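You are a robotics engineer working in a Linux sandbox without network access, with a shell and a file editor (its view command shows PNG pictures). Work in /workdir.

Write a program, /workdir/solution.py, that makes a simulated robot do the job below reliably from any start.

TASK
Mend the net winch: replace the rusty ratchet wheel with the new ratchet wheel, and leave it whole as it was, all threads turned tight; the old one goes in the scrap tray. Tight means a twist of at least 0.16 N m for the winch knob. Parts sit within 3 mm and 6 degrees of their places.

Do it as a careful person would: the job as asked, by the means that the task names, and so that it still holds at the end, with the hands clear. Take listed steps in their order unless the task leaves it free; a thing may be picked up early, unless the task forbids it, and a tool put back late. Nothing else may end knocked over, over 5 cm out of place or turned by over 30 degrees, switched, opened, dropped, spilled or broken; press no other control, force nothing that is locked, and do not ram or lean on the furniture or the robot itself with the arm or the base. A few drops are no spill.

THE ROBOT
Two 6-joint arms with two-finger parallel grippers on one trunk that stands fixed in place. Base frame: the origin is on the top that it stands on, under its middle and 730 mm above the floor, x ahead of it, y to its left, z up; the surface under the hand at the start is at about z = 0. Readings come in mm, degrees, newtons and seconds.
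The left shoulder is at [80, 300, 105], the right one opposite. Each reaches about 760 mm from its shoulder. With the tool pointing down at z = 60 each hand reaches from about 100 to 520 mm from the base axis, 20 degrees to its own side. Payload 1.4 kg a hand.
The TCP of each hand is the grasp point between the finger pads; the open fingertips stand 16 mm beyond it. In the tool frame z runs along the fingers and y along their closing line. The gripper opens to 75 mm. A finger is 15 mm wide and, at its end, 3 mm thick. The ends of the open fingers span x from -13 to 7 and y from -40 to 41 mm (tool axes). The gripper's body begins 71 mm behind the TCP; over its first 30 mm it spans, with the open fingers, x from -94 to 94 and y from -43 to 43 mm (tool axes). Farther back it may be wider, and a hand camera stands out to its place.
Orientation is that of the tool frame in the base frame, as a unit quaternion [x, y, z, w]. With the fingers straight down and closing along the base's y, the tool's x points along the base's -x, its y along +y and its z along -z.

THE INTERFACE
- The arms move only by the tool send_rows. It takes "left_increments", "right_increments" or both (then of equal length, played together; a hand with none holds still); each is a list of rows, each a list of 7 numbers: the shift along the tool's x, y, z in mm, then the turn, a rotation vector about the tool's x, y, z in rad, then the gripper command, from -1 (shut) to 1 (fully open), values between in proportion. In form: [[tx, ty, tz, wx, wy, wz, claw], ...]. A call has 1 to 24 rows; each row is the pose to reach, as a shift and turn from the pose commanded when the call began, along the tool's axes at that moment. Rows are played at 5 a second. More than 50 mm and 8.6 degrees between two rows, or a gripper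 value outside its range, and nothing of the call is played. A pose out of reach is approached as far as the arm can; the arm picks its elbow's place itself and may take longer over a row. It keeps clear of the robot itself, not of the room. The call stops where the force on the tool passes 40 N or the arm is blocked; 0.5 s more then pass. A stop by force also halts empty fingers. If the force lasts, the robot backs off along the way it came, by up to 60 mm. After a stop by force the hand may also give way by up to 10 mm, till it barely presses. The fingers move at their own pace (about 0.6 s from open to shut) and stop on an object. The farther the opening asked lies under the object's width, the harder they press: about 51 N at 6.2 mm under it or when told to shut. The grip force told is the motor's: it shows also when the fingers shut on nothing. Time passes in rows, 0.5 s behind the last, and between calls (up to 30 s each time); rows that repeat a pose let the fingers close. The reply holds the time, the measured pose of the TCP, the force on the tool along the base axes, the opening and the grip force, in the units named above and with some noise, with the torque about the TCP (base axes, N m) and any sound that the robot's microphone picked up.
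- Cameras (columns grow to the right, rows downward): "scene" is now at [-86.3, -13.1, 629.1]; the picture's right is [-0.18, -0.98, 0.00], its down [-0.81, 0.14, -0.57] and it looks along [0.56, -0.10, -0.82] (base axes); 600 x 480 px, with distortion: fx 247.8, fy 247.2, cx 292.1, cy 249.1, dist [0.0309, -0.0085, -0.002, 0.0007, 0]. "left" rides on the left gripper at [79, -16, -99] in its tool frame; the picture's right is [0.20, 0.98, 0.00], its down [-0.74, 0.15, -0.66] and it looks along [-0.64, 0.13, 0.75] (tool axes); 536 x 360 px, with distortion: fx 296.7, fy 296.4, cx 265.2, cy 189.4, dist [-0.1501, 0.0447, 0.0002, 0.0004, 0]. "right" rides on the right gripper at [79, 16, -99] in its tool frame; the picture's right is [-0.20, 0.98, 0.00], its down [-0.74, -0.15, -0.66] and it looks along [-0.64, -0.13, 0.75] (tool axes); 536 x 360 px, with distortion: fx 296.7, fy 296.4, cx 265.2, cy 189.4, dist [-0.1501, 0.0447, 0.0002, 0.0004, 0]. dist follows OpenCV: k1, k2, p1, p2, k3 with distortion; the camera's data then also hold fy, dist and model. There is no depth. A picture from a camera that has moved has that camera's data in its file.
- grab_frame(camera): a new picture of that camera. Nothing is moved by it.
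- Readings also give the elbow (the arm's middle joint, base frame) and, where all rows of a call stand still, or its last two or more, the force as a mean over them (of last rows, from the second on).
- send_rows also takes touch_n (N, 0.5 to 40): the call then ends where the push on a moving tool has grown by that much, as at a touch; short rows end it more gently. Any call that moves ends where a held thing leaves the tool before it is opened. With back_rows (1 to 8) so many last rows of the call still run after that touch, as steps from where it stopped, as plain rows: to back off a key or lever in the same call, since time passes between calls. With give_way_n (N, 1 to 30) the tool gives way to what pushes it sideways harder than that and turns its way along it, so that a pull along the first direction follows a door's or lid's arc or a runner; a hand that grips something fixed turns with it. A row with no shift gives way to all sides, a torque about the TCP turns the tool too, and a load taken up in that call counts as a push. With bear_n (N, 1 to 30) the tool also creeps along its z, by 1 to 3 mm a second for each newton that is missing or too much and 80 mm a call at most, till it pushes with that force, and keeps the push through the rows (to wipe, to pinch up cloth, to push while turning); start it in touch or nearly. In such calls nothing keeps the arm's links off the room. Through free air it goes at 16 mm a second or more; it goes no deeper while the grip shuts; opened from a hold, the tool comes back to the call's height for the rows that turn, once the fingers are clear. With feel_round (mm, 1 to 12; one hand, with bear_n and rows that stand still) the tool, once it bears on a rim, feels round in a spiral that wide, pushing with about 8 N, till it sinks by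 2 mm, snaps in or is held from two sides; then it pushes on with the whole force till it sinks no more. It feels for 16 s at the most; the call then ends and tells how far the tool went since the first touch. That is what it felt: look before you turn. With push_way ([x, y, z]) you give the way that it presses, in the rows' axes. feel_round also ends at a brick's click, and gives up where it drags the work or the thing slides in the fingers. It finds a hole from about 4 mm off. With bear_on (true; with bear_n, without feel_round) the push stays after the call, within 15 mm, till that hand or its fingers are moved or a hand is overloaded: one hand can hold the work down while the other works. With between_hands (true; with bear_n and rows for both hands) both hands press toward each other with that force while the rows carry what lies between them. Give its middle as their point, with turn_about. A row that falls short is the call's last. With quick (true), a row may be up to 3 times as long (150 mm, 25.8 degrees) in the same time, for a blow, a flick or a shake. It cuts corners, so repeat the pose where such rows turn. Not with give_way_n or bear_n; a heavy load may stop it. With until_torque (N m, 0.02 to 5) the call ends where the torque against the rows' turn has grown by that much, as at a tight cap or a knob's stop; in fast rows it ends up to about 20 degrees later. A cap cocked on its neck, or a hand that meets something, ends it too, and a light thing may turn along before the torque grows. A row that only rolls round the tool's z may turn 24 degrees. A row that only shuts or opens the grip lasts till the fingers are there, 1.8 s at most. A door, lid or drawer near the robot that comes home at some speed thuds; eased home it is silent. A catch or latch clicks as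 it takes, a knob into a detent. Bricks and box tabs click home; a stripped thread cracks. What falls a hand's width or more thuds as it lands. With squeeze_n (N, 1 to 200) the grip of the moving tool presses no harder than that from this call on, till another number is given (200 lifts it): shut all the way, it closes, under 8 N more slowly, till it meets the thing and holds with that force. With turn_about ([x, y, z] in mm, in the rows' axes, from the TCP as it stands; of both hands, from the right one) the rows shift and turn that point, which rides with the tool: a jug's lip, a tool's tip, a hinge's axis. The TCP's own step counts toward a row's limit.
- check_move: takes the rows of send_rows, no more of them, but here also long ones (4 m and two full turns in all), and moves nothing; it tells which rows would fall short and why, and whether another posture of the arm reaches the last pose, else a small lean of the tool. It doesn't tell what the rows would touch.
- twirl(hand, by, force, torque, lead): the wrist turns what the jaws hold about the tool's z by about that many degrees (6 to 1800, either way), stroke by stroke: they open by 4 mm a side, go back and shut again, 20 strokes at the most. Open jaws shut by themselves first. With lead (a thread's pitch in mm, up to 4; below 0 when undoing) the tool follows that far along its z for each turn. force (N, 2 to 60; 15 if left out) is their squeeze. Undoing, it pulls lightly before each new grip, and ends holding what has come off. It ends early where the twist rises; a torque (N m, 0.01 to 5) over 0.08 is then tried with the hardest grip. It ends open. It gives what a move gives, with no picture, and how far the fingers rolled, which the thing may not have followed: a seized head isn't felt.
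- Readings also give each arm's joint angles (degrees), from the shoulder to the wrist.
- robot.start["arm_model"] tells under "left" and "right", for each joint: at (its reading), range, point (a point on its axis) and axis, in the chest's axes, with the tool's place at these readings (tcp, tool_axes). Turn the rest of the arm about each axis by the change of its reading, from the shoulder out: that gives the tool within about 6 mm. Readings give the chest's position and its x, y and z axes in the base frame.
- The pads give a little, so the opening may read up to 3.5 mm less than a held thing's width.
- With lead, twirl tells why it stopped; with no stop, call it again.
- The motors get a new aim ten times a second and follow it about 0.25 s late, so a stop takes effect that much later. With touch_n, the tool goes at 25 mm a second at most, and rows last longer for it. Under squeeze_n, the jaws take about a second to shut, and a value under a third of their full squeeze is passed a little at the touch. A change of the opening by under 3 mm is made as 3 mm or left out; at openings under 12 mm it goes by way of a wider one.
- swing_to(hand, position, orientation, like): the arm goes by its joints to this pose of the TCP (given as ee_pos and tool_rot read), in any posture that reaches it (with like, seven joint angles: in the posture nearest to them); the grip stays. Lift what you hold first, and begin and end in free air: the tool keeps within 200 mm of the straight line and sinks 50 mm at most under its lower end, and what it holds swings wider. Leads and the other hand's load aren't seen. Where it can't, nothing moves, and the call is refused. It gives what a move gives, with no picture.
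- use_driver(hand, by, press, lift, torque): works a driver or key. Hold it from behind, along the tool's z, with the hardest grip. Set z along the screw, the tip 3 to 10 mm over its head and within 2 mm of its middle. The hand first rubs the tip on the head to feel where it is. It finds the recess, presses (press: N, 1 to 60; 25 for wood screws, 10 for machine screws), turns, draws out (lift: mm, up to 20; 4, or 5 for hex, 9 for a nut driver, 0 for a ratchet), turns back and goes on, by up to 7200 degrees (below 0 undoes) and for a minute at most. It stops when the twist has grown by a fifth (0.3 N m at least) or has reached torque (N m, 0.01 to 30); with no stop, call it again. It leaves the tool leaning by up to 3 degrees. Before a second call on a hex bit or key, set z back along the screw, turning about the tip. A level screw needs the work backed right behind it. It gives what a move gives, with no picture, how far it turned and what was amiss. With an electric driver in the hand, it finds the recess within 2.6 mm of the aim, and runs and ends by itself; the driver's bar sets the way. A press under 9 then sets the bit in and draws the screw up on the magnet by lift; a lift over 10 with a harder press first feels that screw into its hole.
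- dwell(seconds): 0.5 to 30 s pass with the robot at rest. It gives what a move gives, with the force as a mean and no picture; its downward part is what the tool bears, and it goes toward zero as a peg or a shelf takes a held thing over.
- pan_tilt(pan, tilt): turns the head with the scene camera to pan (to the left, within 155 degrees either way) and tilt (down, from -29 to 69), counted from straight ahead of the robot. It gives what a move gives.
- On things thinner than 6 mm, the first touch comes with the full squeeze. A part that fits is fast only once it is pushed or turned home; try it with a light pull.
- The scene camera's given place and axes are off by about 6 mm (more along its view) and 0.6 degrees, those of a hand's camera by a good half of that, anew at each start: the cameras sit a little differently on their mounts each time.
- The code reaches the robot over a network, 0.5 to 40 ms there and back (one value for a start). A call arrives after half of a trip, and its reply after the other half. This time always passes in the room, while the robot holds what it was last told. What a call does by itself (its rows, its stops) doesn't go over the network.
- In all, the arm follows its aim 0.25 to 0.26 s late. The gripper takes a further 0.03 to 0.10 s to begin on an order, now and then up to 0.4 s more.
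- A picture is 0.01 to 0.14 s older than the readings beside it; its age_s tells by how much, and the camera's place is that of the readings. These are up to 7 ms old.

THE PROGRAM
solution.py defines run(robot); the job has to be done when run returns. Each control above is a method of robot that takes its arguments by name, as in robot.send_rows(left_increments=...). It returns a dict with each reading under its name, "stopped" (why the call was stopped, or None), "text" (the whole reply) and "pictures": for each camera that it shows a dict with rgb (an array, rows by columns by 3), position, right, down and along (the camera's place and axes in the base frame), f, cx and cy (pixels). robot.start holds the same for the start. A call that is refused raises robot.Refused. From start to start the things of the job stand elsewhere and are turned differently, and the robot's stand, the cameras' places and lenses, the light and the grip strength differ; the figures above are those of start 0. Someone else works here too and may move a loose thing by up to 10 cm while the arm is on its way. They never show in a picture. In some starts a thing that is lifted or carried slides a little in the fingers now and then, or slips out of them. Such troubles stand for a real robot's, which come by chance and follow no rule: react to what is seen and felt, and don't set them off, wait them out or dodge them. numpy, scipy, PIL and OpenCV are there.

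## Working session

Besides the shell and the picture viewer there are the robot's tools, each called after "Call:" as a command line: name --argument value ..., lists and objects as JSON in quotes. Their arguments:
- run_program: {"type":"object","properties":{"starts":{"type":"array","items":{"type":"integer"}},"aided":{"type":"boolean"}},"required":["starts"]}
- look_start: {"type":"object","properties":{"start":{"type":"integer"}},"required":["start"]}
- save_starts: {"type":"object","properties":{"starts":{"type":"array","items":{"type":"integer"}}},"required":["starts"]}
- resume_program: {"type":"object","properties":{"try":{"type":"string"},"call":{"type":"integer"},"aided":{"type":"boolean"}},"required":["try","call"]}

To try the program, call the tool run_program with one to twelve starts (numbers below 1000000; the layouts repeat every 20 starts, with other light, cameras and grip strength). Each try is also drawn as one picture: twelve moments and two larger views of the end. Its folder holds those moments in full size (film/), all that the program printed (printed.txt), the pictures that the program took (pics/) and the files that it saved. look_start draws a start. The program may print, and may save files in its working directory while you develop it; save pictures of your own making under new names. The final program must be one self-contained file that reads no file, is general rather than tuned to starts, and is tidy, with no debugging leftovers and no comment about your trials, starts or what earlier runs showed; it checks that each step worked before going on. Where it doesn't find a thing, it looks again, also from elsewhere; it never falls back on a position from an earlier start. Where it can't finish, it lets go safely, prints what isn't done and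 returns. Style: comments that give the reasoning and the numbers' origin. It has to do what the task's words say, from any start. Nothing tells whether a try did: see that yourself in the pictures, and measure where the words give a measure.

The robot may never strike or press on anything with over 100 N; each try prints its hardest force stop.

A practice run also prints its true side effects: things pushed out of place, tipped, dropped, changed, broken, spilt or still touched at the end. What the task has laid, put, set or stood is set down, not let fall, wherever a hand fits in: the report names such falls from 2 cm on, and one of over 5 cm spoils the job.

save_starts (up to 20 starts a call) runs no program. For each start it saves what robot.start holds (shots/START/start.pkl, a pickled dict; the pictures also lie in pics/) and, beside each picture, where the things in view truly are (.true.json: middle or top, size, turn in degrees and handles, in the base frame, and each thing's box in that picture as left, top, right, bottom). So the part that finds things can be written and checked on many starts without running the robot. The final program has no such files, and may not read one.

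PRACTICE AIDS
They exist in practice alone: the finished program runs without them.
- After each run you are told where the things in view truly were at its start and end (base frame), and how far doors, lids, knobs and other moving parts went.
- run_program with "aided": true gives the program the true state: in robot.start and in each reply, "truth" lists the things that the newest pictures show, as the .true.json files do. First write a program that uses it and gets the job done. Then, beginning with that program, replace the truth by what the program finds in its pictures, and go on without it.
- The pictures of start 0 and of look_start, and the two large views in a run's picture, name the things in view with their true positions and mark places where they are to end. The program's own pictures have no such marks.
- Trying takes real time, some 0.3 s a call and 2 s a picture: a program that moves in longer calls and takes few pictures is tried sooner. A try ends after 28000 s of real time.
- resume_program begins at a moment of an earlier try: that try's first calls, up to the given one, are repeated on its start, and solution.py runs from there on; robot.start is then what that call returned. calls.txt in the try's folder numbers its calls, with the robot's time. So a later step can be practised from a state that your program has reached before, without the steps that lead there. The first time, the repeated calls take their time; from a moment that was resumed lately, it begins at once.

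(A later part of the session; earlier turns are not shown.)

```bash
cd /workdir; cat src/5_bench.py src/6_plan.py
```

```text
# ---------------------------------------------------------------- where things are

SEEN = 0.25  # support from which a fit is trusted: right ones get 0.3 to 0.8, wrong ones under 0.15
STEP = 4.0  # of the overhead map
MAP = np.stack(np.meshgrid(np.arange(60, 540, STEP), np.arange(-560, 460, STEP), [0.0], indexing='ij'), -1)[:, :, 0]


def mean_over(values, shown, inner, outer):
    """Mean of a map's values over a ring round each cell, and the share of that ring that shows."""
    steps = np.arange(-int(outer / STEP), int(outer / STEP) + 1) * STEP
    radius = np.hypot(*np.meshgrid(steps, steps))
    ring = ((radius >= inner) & (radius <= outer)).astype(float)
    total, count = (cv2.filter2D(x * shown.astype(float), -1, ring, borderType=cv2.BORDER_CONSTANT) for x in (values, 1))
    return total / np.maximum(count, 1), np.abs(count) / ring.sum()


class Bench:
    """The hands and the things. The scene camera tells roughly where a thing is, the hand cameras exactly."""

    def __init__(self, robot):
        self.robot = robot
        self.hands = Hand(robot, 'left'), Hand(robot, 'right')
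        self.table = Body([Prism(rect(-300, 1200, -1200, 1200), -20, 0, 'wood', weight=0)], Pose())
        self.board = Body([Prism(rect(-150, 150, -330, 330), BOARD_TOP - 0.1, BOARD_TOP, 'board')], Pose())
        self.plate = Part('winch', plate_shape(), 90, 360)
        self.tray = Part('scrap tray', tray_shape(), 62, 90)
        # Tilts of 25 degrees and more keep the gripper's body off the shaft's top while it holds a low part.
        wheel = dict(radius=40, period=90, seat=35, width=21, low=8.5, depth=6, tilts=(27, 33, 38), weight=1.7)
        self.old = Part('rusty wheel', wheel_shape('rust', 'rust'), centre=(0, 0, 5), **wheel)
        self.new = Part('new wheel', wheel_shape('steel', 'bright'), centre=(0, 0, 5), **wheel)
        self.drum = Part('drum', drum_shape(), 27.5, 360, seat=41, bore=15, width=54, low=22, depth=13,
                         tilts=(36, 42, 30), weight=4.5, centre=(8, 0, 45))
        self.crank = Part('crank', crank_shape(), 23, 360, seat=54.3)
        self.knob = Part('knob', knob_shape(), 17.5, 0, seat=115, width=35, low=3.5, depth=5,
                         tilts=(12, 18, 24, 30), weight=0.2, centre=(0, 0, 7))
        self.parts = self.plate, self.tray, self.old, self.new, self.drum, self.crank, self.knob

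    def known(self):
        return [part for part in self.parts if part.place]

    def other(self, hand):
        return self.hands[hand is self.hands[0]]

    def riding(self, pose):
        """The parts that move with a pose."""
        return [part for part in self.known() if pose in part.pose.chain()]

    def scene(self):
        return [self.table, self.board, *self.known(), *[b for hand in self.hands for b in (hand.body, *hand.links())]]

    def in_tray(self, p):
        return self.tray.place and np.all(np.abs((p - self.tray.at()) @ self.tray.pose.R)[:2] < 45)

    def floor(self, p):
        """Height of what lies under a point: the board, the tray's floor or the table."""
        if self.in_tray(p):
            return self.tray.at()[2] + TRAY_FLOOR
        return BOARD_TOP if self.inset(p) > 0 else 0.0

    def inset(self, p):
        """How far points lie inside the board's outline."""
        return ([150, 330] - np.abs((p - self.board.at()) @ self.board.pose.R)[..., :2]).min(-1)

    def seat(self, part, yaw=0.0, z=None):
        """Note that a part is on the winch, at that yaw from the plate's; in its seat unless a height is given."""
        part.pose.parent, part.place = (self.drum if part is self.crank else self.plate).pose, 'winch'
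        part.pose.p, part.pose.R = (part.seat if z is None else z) * UP, rz(yaw)

    def seated(self, part):
        return part.place == 'winch' and part is not self.knob and abs(part.pose.p[2] - part.seat) < 3

    def stand(self, part, p, yaw):
        """Note that a part stands loose at p."""
        part.place = None
        z = 0.0 if part is self.plate else self.floor(p)
        part.pose.p, part.pose.R, part.pose.parent, part.place = np.r_[p[:2], z], rz(yaw), None, 'loose'

    # ------------------------------------------------------------ the scene camera

    def overview(self):
        pic = self.robot.grab_frame(camera='scene')['pictures']['scene']
        return View(pic, camera_pose(pic))

    def find_board(self, view):
        self.board.pose.p, best = np.array([310.0, -60, 0]), (0, None, 0)
        shifts, scene = square(240, 5), [self.table, self.board]
        shifts = shifts[np.abs(shifts[:, 0]) <= 90]
        for yaw in range(-12, 13, 2):
            self.board.pose.R = rz(yaw)
            scores = search(view, [self.board], scene, shifts, px=12, width=2.5)
            best = max(best, (scores.max(), scores.argmax(), yaw), key=lambda b: b[0])
        self.board.pose.p, self.board.pose.R = self.board.pose.p + shifts[best[1]], rz(best[2])
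        sets, _ = fit([(view, self.board)], self.scene(), {self.board.pose: doubt((20, 20, 0.01), (0.01, 0.01, 5))})
        return support(sets, self.board) > SEEN

    def suspects(self, view, part):
        """Up to three places, the likeliest first, where a blob of the part's colour and size is to be seen."""
        X = MAP + (BOARD_TOP + min(part.points[:, 2].max() / 2, 15)) * UP
        uv, rays = view.project(X), (X - view.eye()).reshape(-1, 3)
        logs = np.log(view.sample(uv) + 10)
        chroma = logs - logs.mean(-1, keepdims=True)
        others = [body for body in self.scene()[2:] if body not in self.riding(part.pose)]
        hidden = (cast(others, view.eye(), unit(rays))[1] >= 0).reshape(X.shape[:2])
        shown = view.inside(uv) & ~cv2.dilate(hidden.astype(np.uint8), np.ones((5, 5))).astype(bool)
        inset = self.inset(X)
        board = np.median(logs[shown & (inset > 15)], axis=0)
        # Hues are taken against the board's, which cancels the colour cast.
        chroma -= board - board.mean()
        if part is self.plate:
            like = chroma[..., 2] - chroma[..., 0] > 0.3
        elif part is self.tray:
            like = chroma[..., 0] - chroma[..., 1] > 0.7
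        else:
            # Neither board nor wood, nor the blend of the two along the board's edge.
            wood = np.median(chroma[shown & (inset < -10) & (inset > -40)], axis=0)
            blend = np.where(inset > 8, 0, np.clip(chroma @ wood / (wood @ wood), np.where(inset < -8, 0.7, 0), 1.4))
            odd = np.linalg.norm(chroma - blend[..., None] * wood, axis=-1)
            shade = np.where(inset > 8, np.abs((logs - board).mean(-1)), 0)
            like = np.clip((np.hypot(odd, 0.12 * shade) - 0.025) / 0.03, 0, 1)
        inside, share = mean_over(like, shown, 0, 0.9 * part.radius)
        score = (inside - 0.7 * mean_over(like, shown, 1.3 * part.radius, 1.7 * part.radius)[0]) * share ** 0.3
        score[(inset < -70) | (X[..., 0] > self.board.at()[0] + 165)] = 0  # the leaflet stands behind the board
        places = []
        while len(places) < 3 and score.max() > 0.25:
            places.append(MAP[np.unravel_index(score.argmax(), score.shape)])
            score[apart(MAP, places[-1]) < 2 * part.radius] = 0
        return places

    def scan(self, view, part, reach, yaws):
        """Shift and turn a loose part to where its edges match the picture best."""
        bodies, scene, start, best = self.riding(part.pose), self.scene(), part.pose.R, (-1, None, None)
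        pixel = np.linalg.norm(part.at() - view.eye()) / view.f
        step = max(1.2 * pixel, reach / 30)
        shifts = square(reach, step)
        for yaw in yaws:
            part.pose.R = rz(yaw) @ start
            scores = search(view, bodies, scene, shifts, px=5, width=max(1.5, 0.7 * step / pixel))
            best = max(best, (scores.max(), shifts[scores.argmax()], part.pose.R), key=lambda b: b[0])
        part.pose.p, part.pose.R = part.pose.p + best[1], best[2]

    def spot(self, view, part, not_at=()):
        """Find a loose part in a picture of the scene camera: by its colour, then by its edges."""
        before, part.place = (part.pose.p, part.pose.R), None
        for place in self.suspects(view, part):
            if any(apart(place, p) < 25 for p in not_at):
                continue
            self.stand(part, place, part.yaw())
            self.scan(view, part, part.radius, [0])
            if part.period:
                self.scan(view, part, 6, np.arange(0, part.period, 4))
            bodies, free = self.riding(part.pose), {part.pose: doubt((8, 8, 0.01), (0.01, 0.01, 8))}
            sets, _ = fit([(view, body) for body in bodies], self.scene(), free, reaches=(5, 4, 3))
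            if support(sets, *bodies) > SEEN:
                return True
        (part.pose.p, part.pose.R), part.place = before, None
        return False

    def survey(self):
        """Find the board, the winch and the tray; the head turns if they are not all in view."""
        for part in (self.old, self.drum, self.crank, self.knob):
            self.seat(part)
        for pan in (None, 0, 20, -20):
            if pan is not None:
                self.robot.pan_tilt(pan=pan, tilt=56)
            view = self.overview()
            if self.find_board(view) and self.spot(view, self.plate) and self.spot(view, self.tray):
                self.spot(view, self.new)  # an arm may hide it for now
                return
        raise Trouble('the winch, its board or the tray is not to be seen')

    # ------------------------------------------------------------ the hand cameras

    def align(self, hand, view, covariance):
        """Turn the hand's estimate about its camera till the winch lies roughly where the picture has it."""
        eye, axes = view.pose.world()
        to = self.plate.at() + 60 * UP - eye
        J = np.c_[np.eye(3), np.cross(np.eye(3), eye + to - hand.tool.p).T]
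        reach = np.clip(3 * np.sqrt(np.trace(J @ covariance @ J.T)), 6, 60)
        shifts = square(reach, 1.5) @ axes.T
        shift = shifts[search(view, self.riding(self.plate.pose), self.scene(), shifts).argmax()]
        turn = rotvec(np.cross(unit(to + shift), unit(to)))
        hand.tool.p, hand.tool.R = eye + turn @ (hand.tool.p - eye), turn @ hand.tool.R

    def slide(self, hand, view):
        """Shift and turn the load between the pads to where its edges match best."""
        pose, best = hand.load.pose, (-1, None, None)
        shifts, start = square(16, 1.0)[:, [0, 2, 1]], pose.R
        for turn in np.radians(np.arange(-15, 16, 5)):
            pose.R = rotvec([0, turn, 0]) @ start
            scores = search(view, self.riding(hand.tool), self.scene(), shifts @ hand.tool.R.T, width=2)
            best = max(best, (scores.max(), shifts[scores.argmax()], pose.R), key=lambda b: b[0])
        pose.p, pose.R = pose.p + best[1], best[2]

    def freedom(self, part):
        """How far a part may be from where it is thought to be."""
        if part is self.plate:
            return doubt((0.7, 0.7, 0.01), (0.01, 0.01, 0.5))  # it stands loose and is easily nudged
        if part.place == 'hand':
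            return doubt((2.5, 0.7, 2.5), (1.5, 3, 1.5))
        if part.place == 'winch':
            return doubt((0.4, 0.4, 0.15 if self.seated(part) else 2), (0.2, 0.2, 3))  # the play of bores and squares
        return doubt((10, 10, 0.3), (0.1, 0.1, 10))

    def look(self, *hands, seek=None):
        """Fit the models to new pictures of those hands' cameras, and return the parts that were seen.

        It corrects the hands' poses, the winch if it is in view, the hands' loads and the part sought.
        """
        views = {hand: hand.picture() for hand in hands}
        free = {hand.tool: hand.before_look() for hand in hands}
        facing = [hand for hand, view in views.items() if view.inside(view.project(self.plate.at() + 60 * UP), 20)]
        heads = [self.plate] * bool(facing) + [hand.load for hand in hands if hand.load]
        if seek and seek.place == 'loose' and seek not in heads:
            heads.append(seek)
        groups = {head: self.riding(head.pose) for head in heads}
        parts = [part for group in groups.values() for part in group]
        free.update({part.pose: self.freedom(part) for part in parts})
        before = {pose: (pose.p, pose.R) for pose in free}
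        expected = dict(before)
        for part in parts:
            if part.place == 'winch':
                z = part.seat if self.seated(part) else part.pose.p[2]
                expected[part.pose] = z * UP, rz(heading(part.pose.R[:, 0]))
        targets = [(view, part) for hand, view in views.items() for part in parts
                   if hand in facing or part not in groups.get(self.plate, ())]
        for hand in facing:
            self.align(hand, views[hand], free[hand.tool])
        missing = [head for head in heads if head is seek]
        # What is not found near its place is sought as far off as someone may have moved it.
        for reach in (25, 115):
            for head in missing:
                head.pose.p, head.pose.R = before[head.pose]
                if head.place == 'hand':
                    holder = next(hand for hand in hands if hand.load is head)
                    self.slide(holder, views[holder])
                else:
                    self.sweep(views[facing[0] if head is self.plate else hands[0]], head, reach)
                    free[head.pose] = doubt((10, 10, 0.01 if head is self.plate else 0.3), (0.01, 0.01, 10))
                expected[head.pose] = head.pose.p, head.pose.R
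            rough = missing or min(hand.looks for hand in hands) < 2
            sets, after = fit(targets, self.scene(), free, (12, 8, 5, 3) if rough else (7, 4, 3), expected)
            missing = [head for head in heads if support(sets, *groups[head]) < SEEN]
            if not missing:
                break
        for pose in (part.pose for head in missing for part in groups[head]):
            pose.p, pose.R = before[pose]
        for hand in hands:
            if any(head not in missing and head.place != 'hand' for head in heads):
                hand.after_look(after[hand.tool])
            hand.update()
        return {part for head in heads if head not in missing for part in groups[head] if support(sets, part) > SEEN * 0.8}

    def sweep(self, view, part, reach):
        """Search a hand camera's picture for a loose part within that reach, and find how it is turned."""
        yaw, wheel = part.yaw(), part in (self.old, self.new)
        self.scan(view, part, reach, (0, 7.5, 15) if wheel else [0])
        if wheel:
            # The teeth look the same every 22.5 degrees; once they are matched, the hub alone decides.
            self.scan(view, part, 4, np.arange(-10, 11, 2.5))
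            fit([(view, part)], self.scene(), {part.pose: doubt((5, 5, 2), (1, 1, 5))}, reaches=(5, 3))
            self.scan(view, part, 0, np.arange(0, 90, 22.5))
        elif part.period:
            self.scan(view, part, 4, np.arange(-30, 31, 5) if reach < 50 else np.arange(0, part.period, 5))
        self.stand(part, part.at(), yaw + wrap(part.yaw() - yaw, part.period or 360))

    def on_shaft(self, hand, part):
        """Whether a part that was let fall hangs on the shaft; if so, its height and yaw are noted."""
        last, yaw, part.place = part.at(), part.yaw() - self.plate.yaw(), None
        self.look(hand)
        view, best, heights = hand.picture(), (-1, 0, 0), np.arange(part.seat, SHAFT_TOP)
        for turn in np.arange(-45, 46, 3) if part.period else [0]:
            self.seat(part, yaw + turn)
            scores = search(view, self.riding(part.pose), self.scene(), np.outer(heights - part.seat, UP))
            best = max(best, (scores.max(), yaw + turn, heights[scores.argmax()]))
        self.seat(part, *best[1:])
        if part in self.look(hand):
            return True
        self.stand(part, last, yaw + self.plate.yaw())
        return False
# ---------------------------------------------------------------- choosing grips, places and ways

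FREE_AT = 124.0  # height of the knob's foot where its thread ends; above that it only rests on the shaft
CLEAR = SHAFT_TOP + 12  # a part whose foot is this high is off the shaft, for all errors of the arm


class Room:
    """The free space of one hand as things stand. Every point of a thing counts as the top of a column."""

    def __init__(self, bench, hand, ignore=(), alone=False):
        self.hand, self.board = hand, bench.board
        carried, other = bench.riding(hand.tool), bench.other(hand)
        bases = [h.kin.points[0] * [1, 1, 0] + 35 * ahead(a) + 130 * UP for h in bench.hands for a in range(0, 360, 20)]
        self.tops = np.vstack([part.cloud() for part in bench.known() if part not in (*carried, *ignore)] + bases)
        self.arm = None if alone else other.balls(other.q)
        self.load = np.zeros((0, 4))
        for part in carried:
            p, R = part.pose.world()
            foot = np.vstack([part.points[::2] * [1, 1, 0], 0 * UP]) @ R.T + p
            self.load = np.vstack([self.load, np.c_[(foot - hand.tool.p) @ hand.tool.R, np.full(len(foot), 3.0)]])

    def clearance(self, q):
        centres, radii = self.hand.balls(q, self.load)
        z = centres[:, 2]
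        gap = np.hypot(cdist(centres[:, :2], self.tops[:, :2]), np.maximum(z[:, None] - self.tops[:, 2], 0)).min(1)
        # The leaflet leans back from 30 mm behind the board. The board's height is sure, so it gets 12 mm credit.
        behind = ((centres - self.board.at()) @ self.board.pose.R)[:, 0]
        gap = np.minimum.reduce([gap, 180 + z / 4 - behind, z - BOARD_TOP + 12])
        if self.arm:
            gap = np.minimum(gap, (cdist(centres, self.arm[0]) - self.arm[1]).min(1) - 10)
        return (gap - radii).min()

    def admits(self, tip, R, gap=4.0, margin=5.0):
        """Whether a pose is in reach and that far from everything."""
        q = self.hand.solve(tip, R, margin=margin)
        return q is not None and self.clearance(q) >= gap

    def detours(self, q):
        """That posture, and others above it and drawn back from it."""
        hand = self.hand
        p, R, _ = hand.true_pose(q)
        tip, found = p + R @ TIP, [q]
        out = ahead(hand.bearing(tip))
        for up, back in ((40, 0), (90, 0), (145, 0), (15, 70), (50, 70), (110, 70), (30, 140), (-60, 90)):
            if tip[2] + up < 240 and hand.distance(tip) - back > 130:
                for lean in (0, 20) if hand.load is None else (0,):
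                    via = hand.solve(tip + up * UP - back * out, rotvec(np.radians(lean) * np.cross(out, UP)) @ R, q)
                    if via is not None:
                        found.append(via)
                        break
        return found

    def rows_between(self, a, b):
        """Rows that the step between two postures takes, at 200 mm and 38 degrees a second."""
        (p0, R0, _), (p1, R1, _) = self.hand.kin.forward(a), self.hand.kin.forward(b)
        return max(np.linalg.norm(p1 - p0) / 40, np.degrees(np.linalg.norm(logrot(R0.T @ R1))) / 7.5, np.abs(b - a).max() / 14)

    def way_to(self, goal):
        """The shortest joint path by such detours that keeps 20 mm from everything, less near its ends; or None."""
        hand, start = self.hand, self.hand.q
        ends = [(hand.kin.forward(q)[0], self.clearance(q)) for q in (start, goal)]

        def free(q):
            p = hand.kin.forward(q)[0]
            return self.clearance(q) >= min(20, *[gap - 3 + 0.1 * np.linalg.norm(p - end) for end, gap in ends])

        lasts = self.detours(goal)
        routes = [(start, a, b, goal) for a in self.detours(start) for b in lasts]
        timed = [([self.rows_between(a, b) for a, b in zip(route, route[1:])], route) for route in routes]
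        refusals = 0
        for rows, route in sorted(timed, key=lambda t: sum(t[0])):
            fine = [q for n, a, b in zip(rows, route, route[1:]) if n > 1e-6 for q in np.linspace(a, b, 2 * int(n + 1) + 1)[1:]]
            if refusals < 6 and all(map(free, fine)):
                if hand.allows(fine[1::2] or [goal]):
                    return fine[1::2] or [goal]
                refusals += 1
        return None


class Grip:
    """A way to hold a part: the hand, the tool's heading from the part's yaw, and the tool's tilt."""

    def __init__(self, hand, part, offset, tilt):
        self.hand, self.part, self.offset, self.tilt = hand, part, offset, tilt
        # From this far back the fingertips are above the part, wherever someone may have pushed it.
        self.standoff = 110 if part.place == 'loose' and part.weight > 3 else 65 if part.period else 40

    def pose(self, foot, yaw, back=0.0):
        """Fingertip place and tool axes for the part standing there, or so far back along the fingers."""
        t, R = np.radians(self.tilt), pointing(yaw + self.offset, self.tilt)
        height = self.part.low + 6.5 * np.sin(t)  # the fingertips are 13 mm wide
        return foot + height * UP + self.part.depth * np.tan(t) * ahead(yaw + self.offset) - back * R[:, 2], R

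    def natural(self, p):
        """The part's yaw at which the tool heads straight away from its shoulder."""
        return self.hand.bearing(p) - self.offset

    def yaw_on_top(self, shaft, yaw):
        """The yaw nearest to the seat's at which the arm can hold the part above the shaft, or None."""
        if self.hand.solve(*self.pose(shaft + (self.part.seat + 25) * UP, yaw), margin=5) is not None:
            for share in (0, 0.35, 0.7, 1):
                top = yaw + share * wrap(self.natural(shaft) - yaw)
                if self.hand.solve(*self.pose(shaft + (CLEAR + 8) * UP, top)) is not None:
                    return top
        return None

    def swing(self, room, shaft):
        """For the knob: how far the hand can turn it to either side of its natural yaw; 0 if under 65 degrees."""
        for half in (100, 90, 80, 72, 65):
            if all(room.admits(*self.pose(shaft + (FREE_AT + 1) * UP, self.natural(shaft) + side * half), margin=3)
                   for side in (-1, 1)):
                return half
        return 0


class Planner:
    def __init__(self, bench):
        self.bench = bench

    def at_winch(self, hand):
        """The room for work on the winch: the grips are made to pass its parts, and the other hand makes way."""
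        return Room(self.bench, hand, self.bench.riding(self.bench.plate.pose), alone=True)

    def seat_yaws(self, grip):
        """The part's yaw in its seat and above the shaft, if that grip can put it on or take it off; or None."""
        part, plate, room = grip.part, self.bench.plate, self.at_winch(grip.hand)
        shaft, natural = plate.at(), grip.natural(plate.at())
        if not part.period:
            yaws = [natural] * bool(grip.swing(room, shaft))
        elif part.place == 'winch':
            yaws = [part.yaw()]
        else:
            yaws = sorted(plate.yaw() + np.arange(0, 360, part.period), key=lambda yaw: abs(wrap(yaw - natural)))[:2]
        for yaw in yaws:
            top = grip.yaw_on_top(shaft, yaw)
            if top is not None and all(room.admits(*grip.pose(shaft + part.seat * UP, yaw, back), margin=3) for back in (0, grip.standoff)):
                return yaw, top
        return None

    def grip(self, part, goal):
        """The most comfortable grip that can take the part from where it is to the winch, the tray or aside."""
        bench, foot, options = self.bench, part.at(), []
        end = (bench.tray if goal == 'tray' else bench.plate).at()
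        for hand in bench.hands:
            straight = hand.bearing(foot) - part.yaw()
            # Wheels by the flats of the hub; the drum with the crank pointing out between the fingers.
            offsets = {90: np.arange(0, 360, 90), 360: np.arange(-36, 37, 12), 0: straight + np.arange(-90, 91, 30)}
            for offset in offsets[part.period]:
                for rank, tilt in enumerate(part.tilts):
                    cost = abs(wrap(offset - straight)) / 40 + rank / 2 + (hand.distance(foot) + hand.distance(end)) / 100
                    if abs(wrap(offset - straight)) < 115:
                        options.append((cost + (part.period == 360 and abs(offset) > 30), Grip(hand, part, offset, tilt)))
        for _, grip in sorted(options, key=lambda option: option[0]):
            hand = grip.hand
            if 'winch' in (part.place, goal) and self.seat_yaws(grip) is None:
                continue
            if goal == 'tray' and hand.solve(*grip.pose(end + 60 * UP, grip.natural(end))) is None:
                continue
            if part.place == 'winch':
                return grip
            room = Room(bench, hand, bench.riding(part.pose), alone=True)
            poses = [grip.pose(foot, part.yaw(), back) for back in np.linspace(grip.standoff, 0, 3)]
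            if all(room.admits(*pose) for pose in poses) and hand.allows([hand.solve(*pose) for pose in poses]):
                return grip
        raise Trouble(f'no hand can take the {part.name} where it is')

    def stand_at(self, grip, places):
        """The first of the places, with a yaw, at which the hand can set its load down and let go."""
        hand, room, empty = grip.hand, Room(self.bench, grip.hand, alone=True), Room(self.bench, grip.hand, alone=True)
        empty.load = empty.load[:0]
        for p in places:
            for turn in (0, -25, 25, -50, 50):
                yaw = grip.natural(p) + turn
                tip, R = hand.carrying_to(p, yaw)
                if all(room.admits(tip + away, R, gap=7) for away in (0, 45 * UP)) and empty.admits(tip - 60 * R[:, 2], R, gap=10):
                    return p, yaw
        raise Trouble(f'there is no room to set the {grip.part.name} down')

    def free_places(self, grip):
        """Places on the board for a part, best first: far from all else, and out of the hands' ways to the winch."""
        bench, shaft = self.bench, self.bench.plate.at()
        places = square(320, 20) @ bench.board.pose.R.T + bench.board.at() + BOARD_TOP * UP
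        places = places[bench.inset(places) > grip.part.radius + 12]
        gap = cdist(places[:, :2], Room(bench, grip.hand).tops[:, :2]).min(1) - grip.part.radius
        lanes = np.vstack([np.linspace(hand.kin.points[0], p, 25) for hand in bench.hands for p in (shaft, bench.tray.at())
                           if p is shaft or hand.side == 'left'])
        lane = cdist(places[:, :2], lanes[:, :2]).min(1)
        cost = (apart(places, shaft) + 2 * np.abs(grip.hand.distance(places) - 350)
                + 4 * np.maximum(90 - gap, 0) + 4 * np.maximum(140 - lane, 0))
        if grip.part is bench.knob:
            cost += 3 * np.maximum(places[:, 1] - shaft[1], 0)  # the left side is kept for the drum
        return [places[k] for k in np.argsort(cost) if gap[k] > 30 and not bench.in_tray(places[k])][:40]
```

```bash
cd /workdir; cat src/7_job.py
```

```text
# ---------------------------------------------------------------- the job

PITCH = 1.5  # of the knob's thread, from how the knob rises in the pictures
TIGHT = 0.28  # N m to aim for: well over the 0.16 asked, and about what the knob took to undo


class Job:
    def __init__(self, robot):
        self.bench = Bench(robot)
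        self.planner, self.grip = Planner(self.bench), None

    # ------------------------------------------------------------ getting about

    def travel(self, hand, tip, R):
        goal = hand.solve(tip, R, margin=1)
        for _ in range(3):
            path = None if goal is None else Room(self.bench, hand).way_to(goal)
            if path is None:
                raise Trouble(f'the {hand.side} hand has no free way to {np.round(tip)}')
            arrived = hand.follow(path)
            hand.check_hold()
            if arrived:
                return
        raise Trouble(f'the {hand.side} hand keeps being stopped on its way')

    def retire(self, hand):
        """Draw a hand back and outward, where it is out of the other's way and hides little of the board."""
        yaw = -25 * hand.mirror
        tip = hand.kin.points[0] * [1, 1, 0] + 240 * ahead(yaw) + 160 * UP
        if np.linalg.norm(hand.tip() - tip) > 40:
            self.travel(hand, tip, pointing(yaw, 15))

    def watch(self, hand, p=None, distance=150):
        """Bring an empty hand to where its camera sees a point (the shaft) from the side, across the other's view."""
        p, other = self.bench.plate.at() if p is None else p, self.bench.other(hand)
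        room, bearing, options = Room(self.bench, hand), hand.bearing(p), []
        across = heading(other.tool.R[:, 1]) if other.load else bearing
        for turn in (0, -20, 20, -40, 40, -60, 60):
            for further in (0, 35, 70):
                cost = abs(turn) + further + max(abs(wrap(bearing + turn - across, 180)) - 35, 0) * 2
                options.append((cost, bearing + turn, distance + further))
        for _, yaw, back in sorted(options):
            tip, R = p * [1, 1, 0] - back * ahead(yaw) + 150 * UP, pointing(yaw, 25)
            if hand.distance(tip) > 140 and room.admits(tip, R, gap=25):
                self.travel(hand, tip, R)
                return True
        return False

    def get_bearings(self, hand):
        """Before a hand first comes near anything, it learns from the winch how its readings err."""
        for attempt in range(4):
            if hand.looks or self.watch(hand, distance=150 + 20 * attempt) and self.bench.plate in self.bench.look(hand):
                return
            self.find(self.bench.plate)
        raise Trouble(f'the {hand.side} hand does not see the winch')

    def find(self, part, not_at=()):
        """Look for a loose part all over the bench: from above with the arms drawn back, then from the hands."""
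        bench, last = self.bench, part.at()
        for hand in bench.hands:
            self.retire(hand)
        if bench.spot(bench.overview(), part, not_at):
            return
        for p in [last, *(bench.board.at() + bench.board.pose.R @ [x, y, 0] for y in (-220, 0, 220) for x in (-70, 70))]:
            hand = min((hand for hand in bench.hands if hand.load is None), key=lambda hand: hand.distance(p))
            self.retire(bench.other(hand))
            bench.stand(part, p, part.yaw())
            if self.watch(hand, p, 90) and part in bench.look(hand, seek=part):
                return
        part.place = None
        raise Trouble(f'the {part.name} is nowhere to be seen')

    # ------------------------------------------------------------ taking and setting down

    def approach(self, part, goal):
        """Bring a hand close before a part, choosing the grip anew till a look from there bears it out."""
        bench, not_at = self.bench, []
        for _ in range(8):
            if part.place is None:
                self.find(part, not_at)
            grip = self.planner.grip(part, goal)
            hand, p, yaw = grip.hand, part.at(), part.yaw()
            self.retire(bench.other(hand))
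            self.get_bearings(hand)
            self.travel(hand, *grip.pose(p, yaw, grip.standoff))
            if part not in bench.look(hand, seek=part):
                if part.place == 'winch':
                    raise Slipped(f'the {part.name} is not to be seen on the winch')
                not_at, part.place = [*not_at, p], None
            elif apart(part.at(), p) < 20 and abs(wrap(part.yaw() - yaw)) < 10:
                return grip
        raise Trouble(f'the {part.name} cannot be approached')

    def take(self, part, goal):
        """Grip a part where it stands; returns the grip once the fingers' opening shows that they hold it."""
        for _ in range(4):
            grip = self.approach(part, goal)
            hand, p, yaw = grip.hand, part.at(), part.yaw()
            hand.move(grip.pose(p, yaw, back=35 if part.period else 20), pace=18)
            if part in self.bench.look(hand, seek=part) and apart(part.at(), p) < 8 and abs(wrap(part.yaw() - yaw)) < 10:
                tip, R = grip.pose(part.at(), part.yaw())
                hand.move((tip, R), pace=12)
                for _ in range(3):
                    if np.linalg.norm(hand.tip() - tip) > 1.6:
                        hand.nudge(tip, R)
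                hand.set_opening(0)
                if abs(hand.opening - part.width) < 3:
                    return grip
            self.let_go(hand)
        raise Trouble(f'the fingers do not get hold of the {part.name}')

    def hold(self, grip, yaw):
        """Note that the part now goes with the hand: the pads have centred it and squared it up."""
        hand, part = grip.hand, grip.part
        part.pose.ride_on(hand.tool)
        part.pose.R = grip.pose(part.at(), yaw)[1].T @ rz(yaw)
        part.pose.p[1], part.place, hand.load, self.grip = 0, 'hand', part, grip

    def let_go(self, hand):
        """Open the fingers without letting the arm spring, and draw them back."""
        part, hand.load = hand.load, None
        if part:
            part.pose.ride_on(None)
            part.place = 'loose'
        hand.relax(claw=1.0)
        tip, R = hand.tip(), hand.tool.R
        for back in (60, 45, 30, 20, 12):
            if hand.solve(tip - back * R[:, 2], R, hand.q, margin=0.5) is not None:
                hand.move((tip - back * R[:, 2], R), pace=20)
                return

    def lower(self, hand, p, yaw):
        """Lower the load till its foot rests at about p; aiming 8 mm deeper presses with some 3 N. Returns its height."""
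        for deeper in (8, 16):
            hand.move(hand.carrying_to(p - deeper * UP, yaw), pace=7, free=False)
            hand.check_hold()
            if hand.load.at()[2] > p[2] - deeper + 4:
                break
        return hand.load.at()[2]

    def set_down(self, grip, goal):
        """Carry the load to the tray or to a free place on the board, and stand it there."""
        bench, hand, part = self.bench, grip.hand, grip.part
        for _ in range(5):
            if goal == 'tray':
                places, before = [bench.tray.at() + TRAY_FLOOR * UP], bench.tray.at()
            else:
                places = self.planner.free_places(grip)
            p, yaw = self.planner.stand_at(grip, places)
            self.travel(hand, *hand.carrying_to(p + (45 if goal == 'tray' else 20) * UP, yaw))
            if goal != 'tray':
                break
            if bench.tray not in bench.look(hand, seek=bench.tray):
                self.find(bench.tray)
            elif apart(bench.tray.at(), before) < 30:
                p = bench.tray.at() + TRAY_FLOOR * UP
                hand.move(hand.carrying_to(p + 32 * UP, yaw))
                break
        else:
            raise Trouble('the tray cannot be approached')
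        self.lower(hand, p, yaw)
        p = part.at()
        self.let_go(hand)
        bench.stand(part, p, yaw)
        if part not in bench.look(hand, seek=part):
            raise Slipped(f'the {part.name} does not stand where it was put')

    # ------------------------------------------------------------ off the shaft and onto it

    def draw_off(self, grip, yaw, top):
        """Slide the held part up the shaft, and go on only when the picture shows it clear of it."""
        hand, part, shaft = grip.hand, grip.part, self.bench.plate.at()
        z = part.at()[2]
        stops = [(z + 25, yaw), (z + 70, top), (CLEAR, top)] if abs(top - yaw) > 1 else [(CLEAR, top)]
        hand.move(*[hand.carrying_to(shaft + z * UP, yaw) for z, yaw in stops], pace=12, free=False)
        for _ in range(4):
            hand.check_hold()
            if part not in self.bench.look(hand):
                raise Trouble(f'the {part.name} is not to be seen in the hand')
            if part.at()[2] - part.radius * np.sin(np.radians(lean_of(part.pose.world()[1]))) > SHAFT_TOP + 6:
                return
            hand.move(hand.carrying_to(self.bench.plate.at() + (2 * CLEAR - part.at()[2]) * UP, top), pace=8, free=False)
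        raise Trouble(f'the {part.name} does not come off the shaft')

    def off_centre(self, part):
        """Level step from the mouth of a held part's bore to the shaft's axis."""
        p, R = part.pose.world()
        return (self.bench.plate.at() - p - part.bore * R[:, 2]) * [1, 1, 0]

    def thread_on(self, grip, yaw):
        """Bring the held part's bore over the shaft by sight, and feel it in."""
        bench, hand, part = self.bench, grip.hand, grip.part
        touch = SHAFT_TOP - part.bore

        def pose(z, aside=0.0):
            return hand.carrying_to(bench.plate.at() + z * UP + aside, yaw)

        def look():
            hand.check_hold()
            if not {bench.plate, part} <= bench.look(*eyes):
                raise Trouble(f'the {part.name} and the shaft are not both to be seen')

        self.travel(hand, *pose(CLEAR + 4))
        other = bench.other(hand)
        eyes = (hand, other) if self.watch(other) else (hand,)
        look()
        for attempt in range(6):
            if np.linalg.norm(self.off_centre(part)) > 3:
                hand.move(pose(max(part.at()[2], touch + 5)), pace=8)
            hand.move(pose(touch + 3), pace=5)
            look()
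            for _ in range(4):
                if np.linalg.norm(self.off_centre(part)) > 0.35:
                    hand.nudge(*pose(min(part.at()[2], touch + 3)), point=part.pose.p + part.bore * part.pose.R[:, 2])
            hand.move(pose(touch - 1), pose(touch - 8), pace=3, free=False)
            if part.at()[2] > touch - 3:
                # It rests on the shaft's top: rub round in a widening spiral.
                look()
                turns = np.linspace(0, 3, 37)
                spiral = [pose(touch - 8, (0.3 + 0.8 * t) * ahead(360 * t)) for t in turns]
                for first in range(0, 36, 12):
                    if part.at()[2] > touch - 3:
                        hand.move(*spiral[first:first + 13], free=False)
            hand.check_hold()
            if part.at()[2] < touch - 3:
                return
            hand.move(pose(touch + 6), free=False)
        raise Trouble(f'the {part.name} does not go on the shaft')

    def slide_home(self, grip, yaw, top):
        """Run a wheel or the drum down the shaft to its seat."""
        bench, hand, part = self.bench, grip.hand, grip.part
        stops = [(part.seat + 70, top), (part.seat + 20, yaw)]
        hand.move(*[hand.carrying_to(bench.plate.at() + z * UP, yaw) for z, yaw in stops], pace=12, free=False)
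        hand.check_hold()
        bench.look(hand)
        fitting = yaw + wrap(bench.new.yaw() - yaw, 90) if part is bench.drum else yaw
        # The drum's square socket has 3 degrees of play on the hub; off by more, it stops 15 mm short.
        seat = bench.plate.at() + part.seat * UP
        for turn in (0, 3, -3, 6, -6, 10, -10):
            hand.move(hand.carrying_to(seat + 19 * UP, fitting + turn), free=False)
            if self.lower(hand, seat, fitting + turn) < part.seat + 4:
                break
        else:
            raise Trouble(f'the {part.name} does not go down to its seat')
        if abs(wrap(part.yaw() - yaw)) > 2:
            hand.move(hand.carrying_to(seat - 2 * UP, yaw), pace=8, free=False)
        yaw = part.yaw()
        self.let_go(hand)
        bench.seat(part, yaw - bench.plate.yaw())
        if part not in bench.look(hand):
            raise Slipped(f'the {part.name} is not to be seen in its seat')

    # ------------------------------------------------------------ the knob

    def turning(self, grip, start, end, z, rise=0.0, step=15.0):
        """Joint path that turns the fingers about the shaft, between yaws counted from the natural one."""
        hand, shaft, path = grip.hand, self.bench.plate.at(), [grip.hand.q]
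        for share in np.linspace(0, 1, int(abs(end - start) / step) + 2):
            pose = grip.pose(shaft + (z + share * rise) * UP, grip.natural(shaft) + start + share * (end - start))
            path.append(hand.solve(*pose, path[-1] if share else None, margin=0))
            if path[-1] is None:
                raise Trouble(f'the {hand.side} hand cannot turn the knob')
        return path[2:]

    def fingers_yaw(self, grip):
        return wrap(heading(grip.hand.tool.R[:, 1]) - 90 - grip.hand.bearing(self.bench.plate.at()))

    def regrip(self, grip, yaw):
        """Rows that open the fingers, swing them round the knob to that yaw, and shut them."""
        hand, wide = grip.hand, claw_for(58)
        aims = hand.lead(self.turning(grip, self.fingers_yaw(grip), yaw, self.bench.knob.at()[2] + 0.5, step=20))
        return [hand.aim, *aims, aims[-1], aims[-1]], [wide] * (len(aims) + 2) + [claw_for(self.bench.knob.width - 7)]

    def stroke(self, grip, start, end, press=0.0):
        """Take a new grip on the knob at one yaw and turn it briskly to the other."""
        hand, knob = grip.hand, self.bench.knob
        aims, claws = self.regrip(grip, start)
        z = knob.at()[2]
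        rise = min(PITCH * (end - start) / 360, max(FREE_AT - z, 0))
        path = self.turning(grip, start, end, z, rise)
        turn = hand.lead(path, -press * UP, aims[-1]) + hand.lead(path[-1:], 0 * UP, path[-1])
        hand.send(aims + turn, claws + claws[-1:] * len(turn), quick=True)
        if abs(hand.opening - knob.width) > 3:
            raise Slipped('the knob is not between the fingers')
        knob.pose.p = knob.pose.p + rise * UP

    def knob_height(self, hand):
        if self.bench.knob not in self.bench.look(hand):
            raise Slipped('the knob is not to be seen on the shaft')
        return self.bench.knob.at()[2]

    def unscrew(self, grip):
        """Undo the knob till a light pull lifts it."""
        bench, hand, knob = self.bench, grip.hand, grip.part
        half = grip.swing(self.planner.at_winch(hand), bench.plate.at())
        hand.follow(self.turning(grip, self.fingers_yaw(grip), 45, knob.at()[2], step=6), free=False)
        for count in range(1, 30):
            # The last stroke ends at the natural yaw, where the arm has the height to lift the knob.
            last = (FREE_AT - knob.at()[2]) * 360 / PITCH < half
            self.stroke(grip, -half, 0 if last else half)
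            if count % 4 == 0:
                self.knob_height(hand)
            if last:
                # A pull of 4 N lifts a free knob by 9 mm and a held one by under 1 mm.
                tip, R = hand.tip(), hand.tool.R
                hand.move((tip + 10 * UP, R), pace=6, free=False)
                if hand.tip()[2] > tip[2] + 5:
                    knob.pose.p = knob.pose.p + (hand.tip()[2] - tip[2]) * UP
                    return
                hand.move((tip, R), free=False)
        raise Trouble('the knob does not come off its thread')

    def screw_on(self, grip):
        """Run the knob down its thread briskly to within a turn of the crank, then slowly till it is tight."""
        bench, hand, knob = self.bench, grip.hand, grip.part
        half = grip.swing(self.planner.at_winch(hand), bench.plate.at())
        z = self.knob_height(hand)
        for count in range(1, 30):
            spare = (z - knob.seat - 0.8) * 360 / PITCH
            if spare < 60:
                break
            self.stroke(grip, half, half - min(2 * half, spare), press=3 * (z > FREE_AT - 1.5))
            z = knob.at()[2]
            if count % 3 == 0 or z < knob.seat + 2:
                z = self.knob_height(hand)
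        else:
            raise Trouble('the knob does not take the thread')
        for _ in range(8):
            hand.send(*self.regrip(grip, half), quick=True)
            if self.tighten(grip, half):
                return self.let_go(hand)
        raise Trouble('the knob does not get tight')

    def twist(self, hand):
        """The torque that the hand puts on the knob clockwise, with the wrist's friction."""
        return hand.torque[2]

    def tighten(self, grip, half):
        """One slow stroke; True if the knob has taken the full twist."""
        hand, knob, yaw = grip.hand, grip.part, half
        idle = None
        while yaw > -half:
            step = 8 if idle is None or self.twist(hand) - idle < 0.06 else 3
            hand.follow(self.turning(grip, yaw, yaw - step, knob.at()[2], step=5), free=False)
            yaw -= step
            idle = min(self.twist(hand), 0.12) if idle is None else idle
            if self.twist(hand) - idle > TIGHT:
                return True
        return False

    # ------------------------------------------------------------ the whole job

    def take_off(self, grip):
        """Bring a part that the hand has gripped on the winch up and clear of the shaft."""
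        part, shaft = grip.part, self.bench.plate.at()
        if part is self.bench.knob:
            self.unscrew(grip)
        yaw = part.yaw() if part.period else grip.natural(shaft)
        top = grip.yaw_on_top(shaft, yaw)
        self.hold(grip, yaw)
        self.draw_off(grip, yaw, grip.natural(shaft) if top is None else top)

    def put_on(self, grip):
        """Fit the part that the hand holds to the winch."""
        bench, hand, part = self.bench, grip.hand, grip.part
        yaws = self.planner.seat_yaws(grip)
        if yaws is None:
            raise Trouble(f'the {part.name} cannot be brought to the shaft in this grip')
        self.thread_on(grip, yaws[1])
        if part is bench.knob:
            z = self.lower(hand, bench.plate.at() + FREE_AT * UP, yaws[1])
            hand.load = None
            bench.seat(part, z=z)
            hand.relax()
            self.retire(bench.other(hand))
            self.screw_on(grip)
        else:
            self.slide_home(grip, *yaws)

    def carry(self, part, goal):
        """Take a part from where it is to the winch, to the tray, or aside."""
        grip = self.take(part, goal)
        if part.place == 'loose':
            yaw = part.yaw()
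            self.hold(grip, yaw)
            grip.hand.move(grip.hand.carrying_to(part.at() + 25 * UP, yaw), pace=12)
            grip.hand.check_hold()
        elif goal != 'winch':
            self.take_off(grip)
        elif part is self.bench.knob:
            return self.screw_on(grip)
        else:
            yaw = part.yaw() + wrap(self.bench.plate.yaw() - part.yaw(), part.period)
            self.hold(grip, part.yaw())
            return self.slide_home(grip, yaw, yaw)
        return self.put_on(grip) if goal == 'winch' else self.set_down(grip, goal)

    def free_hands(self):
        """Set down what a hand still holds, on the shaft if it is threaded on it, and draw back."""
        for hand in self.bench.hands:
            part, shaft = hand.load, self.bench.plate.at()
            try:
                hand.check_hold()
                if part and apart(part.at(), shaft) < 5 and part.at()[2] + part.bore < SHAFT_TOP - 3:
                    self.lower(hand, shaft + part.seat * UP, part.yaw())
                elif part:
                    if apart(part.at(), shaft) < 50:
                        hand.move(hand.carrying_to(part.at() * [1, 1, 0] + (CLEAR + 4) * UP, part.yaw()), free=False)
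                    self.set_down(self.grip, 'aside')
            except Slipped:
                pass
            if hand.claw < 1:
                self.let_go(hand)

    def locate(self, part):
        """After a mishap: see whether the part is on the shaft, or else where it stands."""
        bench, last = self.bench, part.at()
        hand = min(bench.hands, key=lambda hand: hand.distance(last))
        self.retire(bench.other(hand))
        if apart(last, bench.plate.at()) < 30 and self.watch(hand) and bench.on_shaft(hand, part):
            return
        not_at = []
        for _ in range(3):
            if part.place:
                bench.stand(part, part.at(), part.yaw())
                if self.watch(hand, part.at(), 90) and part in bench.look(hand, seek=part):
                    return
                not_at.append(part.at())
            self.find(part, not_at)
        raise Trouble(f'the {part.name} does not stand upright anywhere')

    def achieve(self, part, goal):
        """One step of the job, begun anew from where the part is after a slip or any other trouble."""
        for attempts_left in range(5, -1, -1):
            try:
                return self.carry(part, goal)
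            except Trouble as trouble:
                if not attempts_left:
                    raise
                print(f'Trying again: {trouble}')
            self.free_hands()
            self.locate(part)
            if part.place == 'loose' and (goal == 'aside' or goal == 'tray' and self.bench.in_tray(part.at())):
                return None

    def work(self, to_do):
        bench = self.bench
        bench.survey()
        for part, goal in ((bench.knob, 'aside'), (bench.drum, 'aside'), (bench.old, 'tray'),
                           (bench.new, 'winch'), (bench.drum, 'winch'), (bench.knob, 'winch')):
            self.achieve(part, goal)
            to_do.pop(0)


def run(robot):
    job = Job(robot)
    to_do = ['take the knob off', 'take the drum and crank off', 'put the rusty wheel in the tray',
             'fit the new wheel', 'put the drum and crank back', 'screw the knob on tight']
    try:
        job.work(to_do)
    except (Trouble, robot.Refused) as trouble:
        print(f'Stopped: {trouble}')
    try:
        job.free_hands()
        for hand in job.bench.hands:
            job.retire(hand)
    except (Trouble, robot.Refused) as trouble:
        print(f'The hands are not clear: {trouble}')
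    print('Not done: ' + ', '.join(to_do) if to_do else 'The winch is mended.')
```

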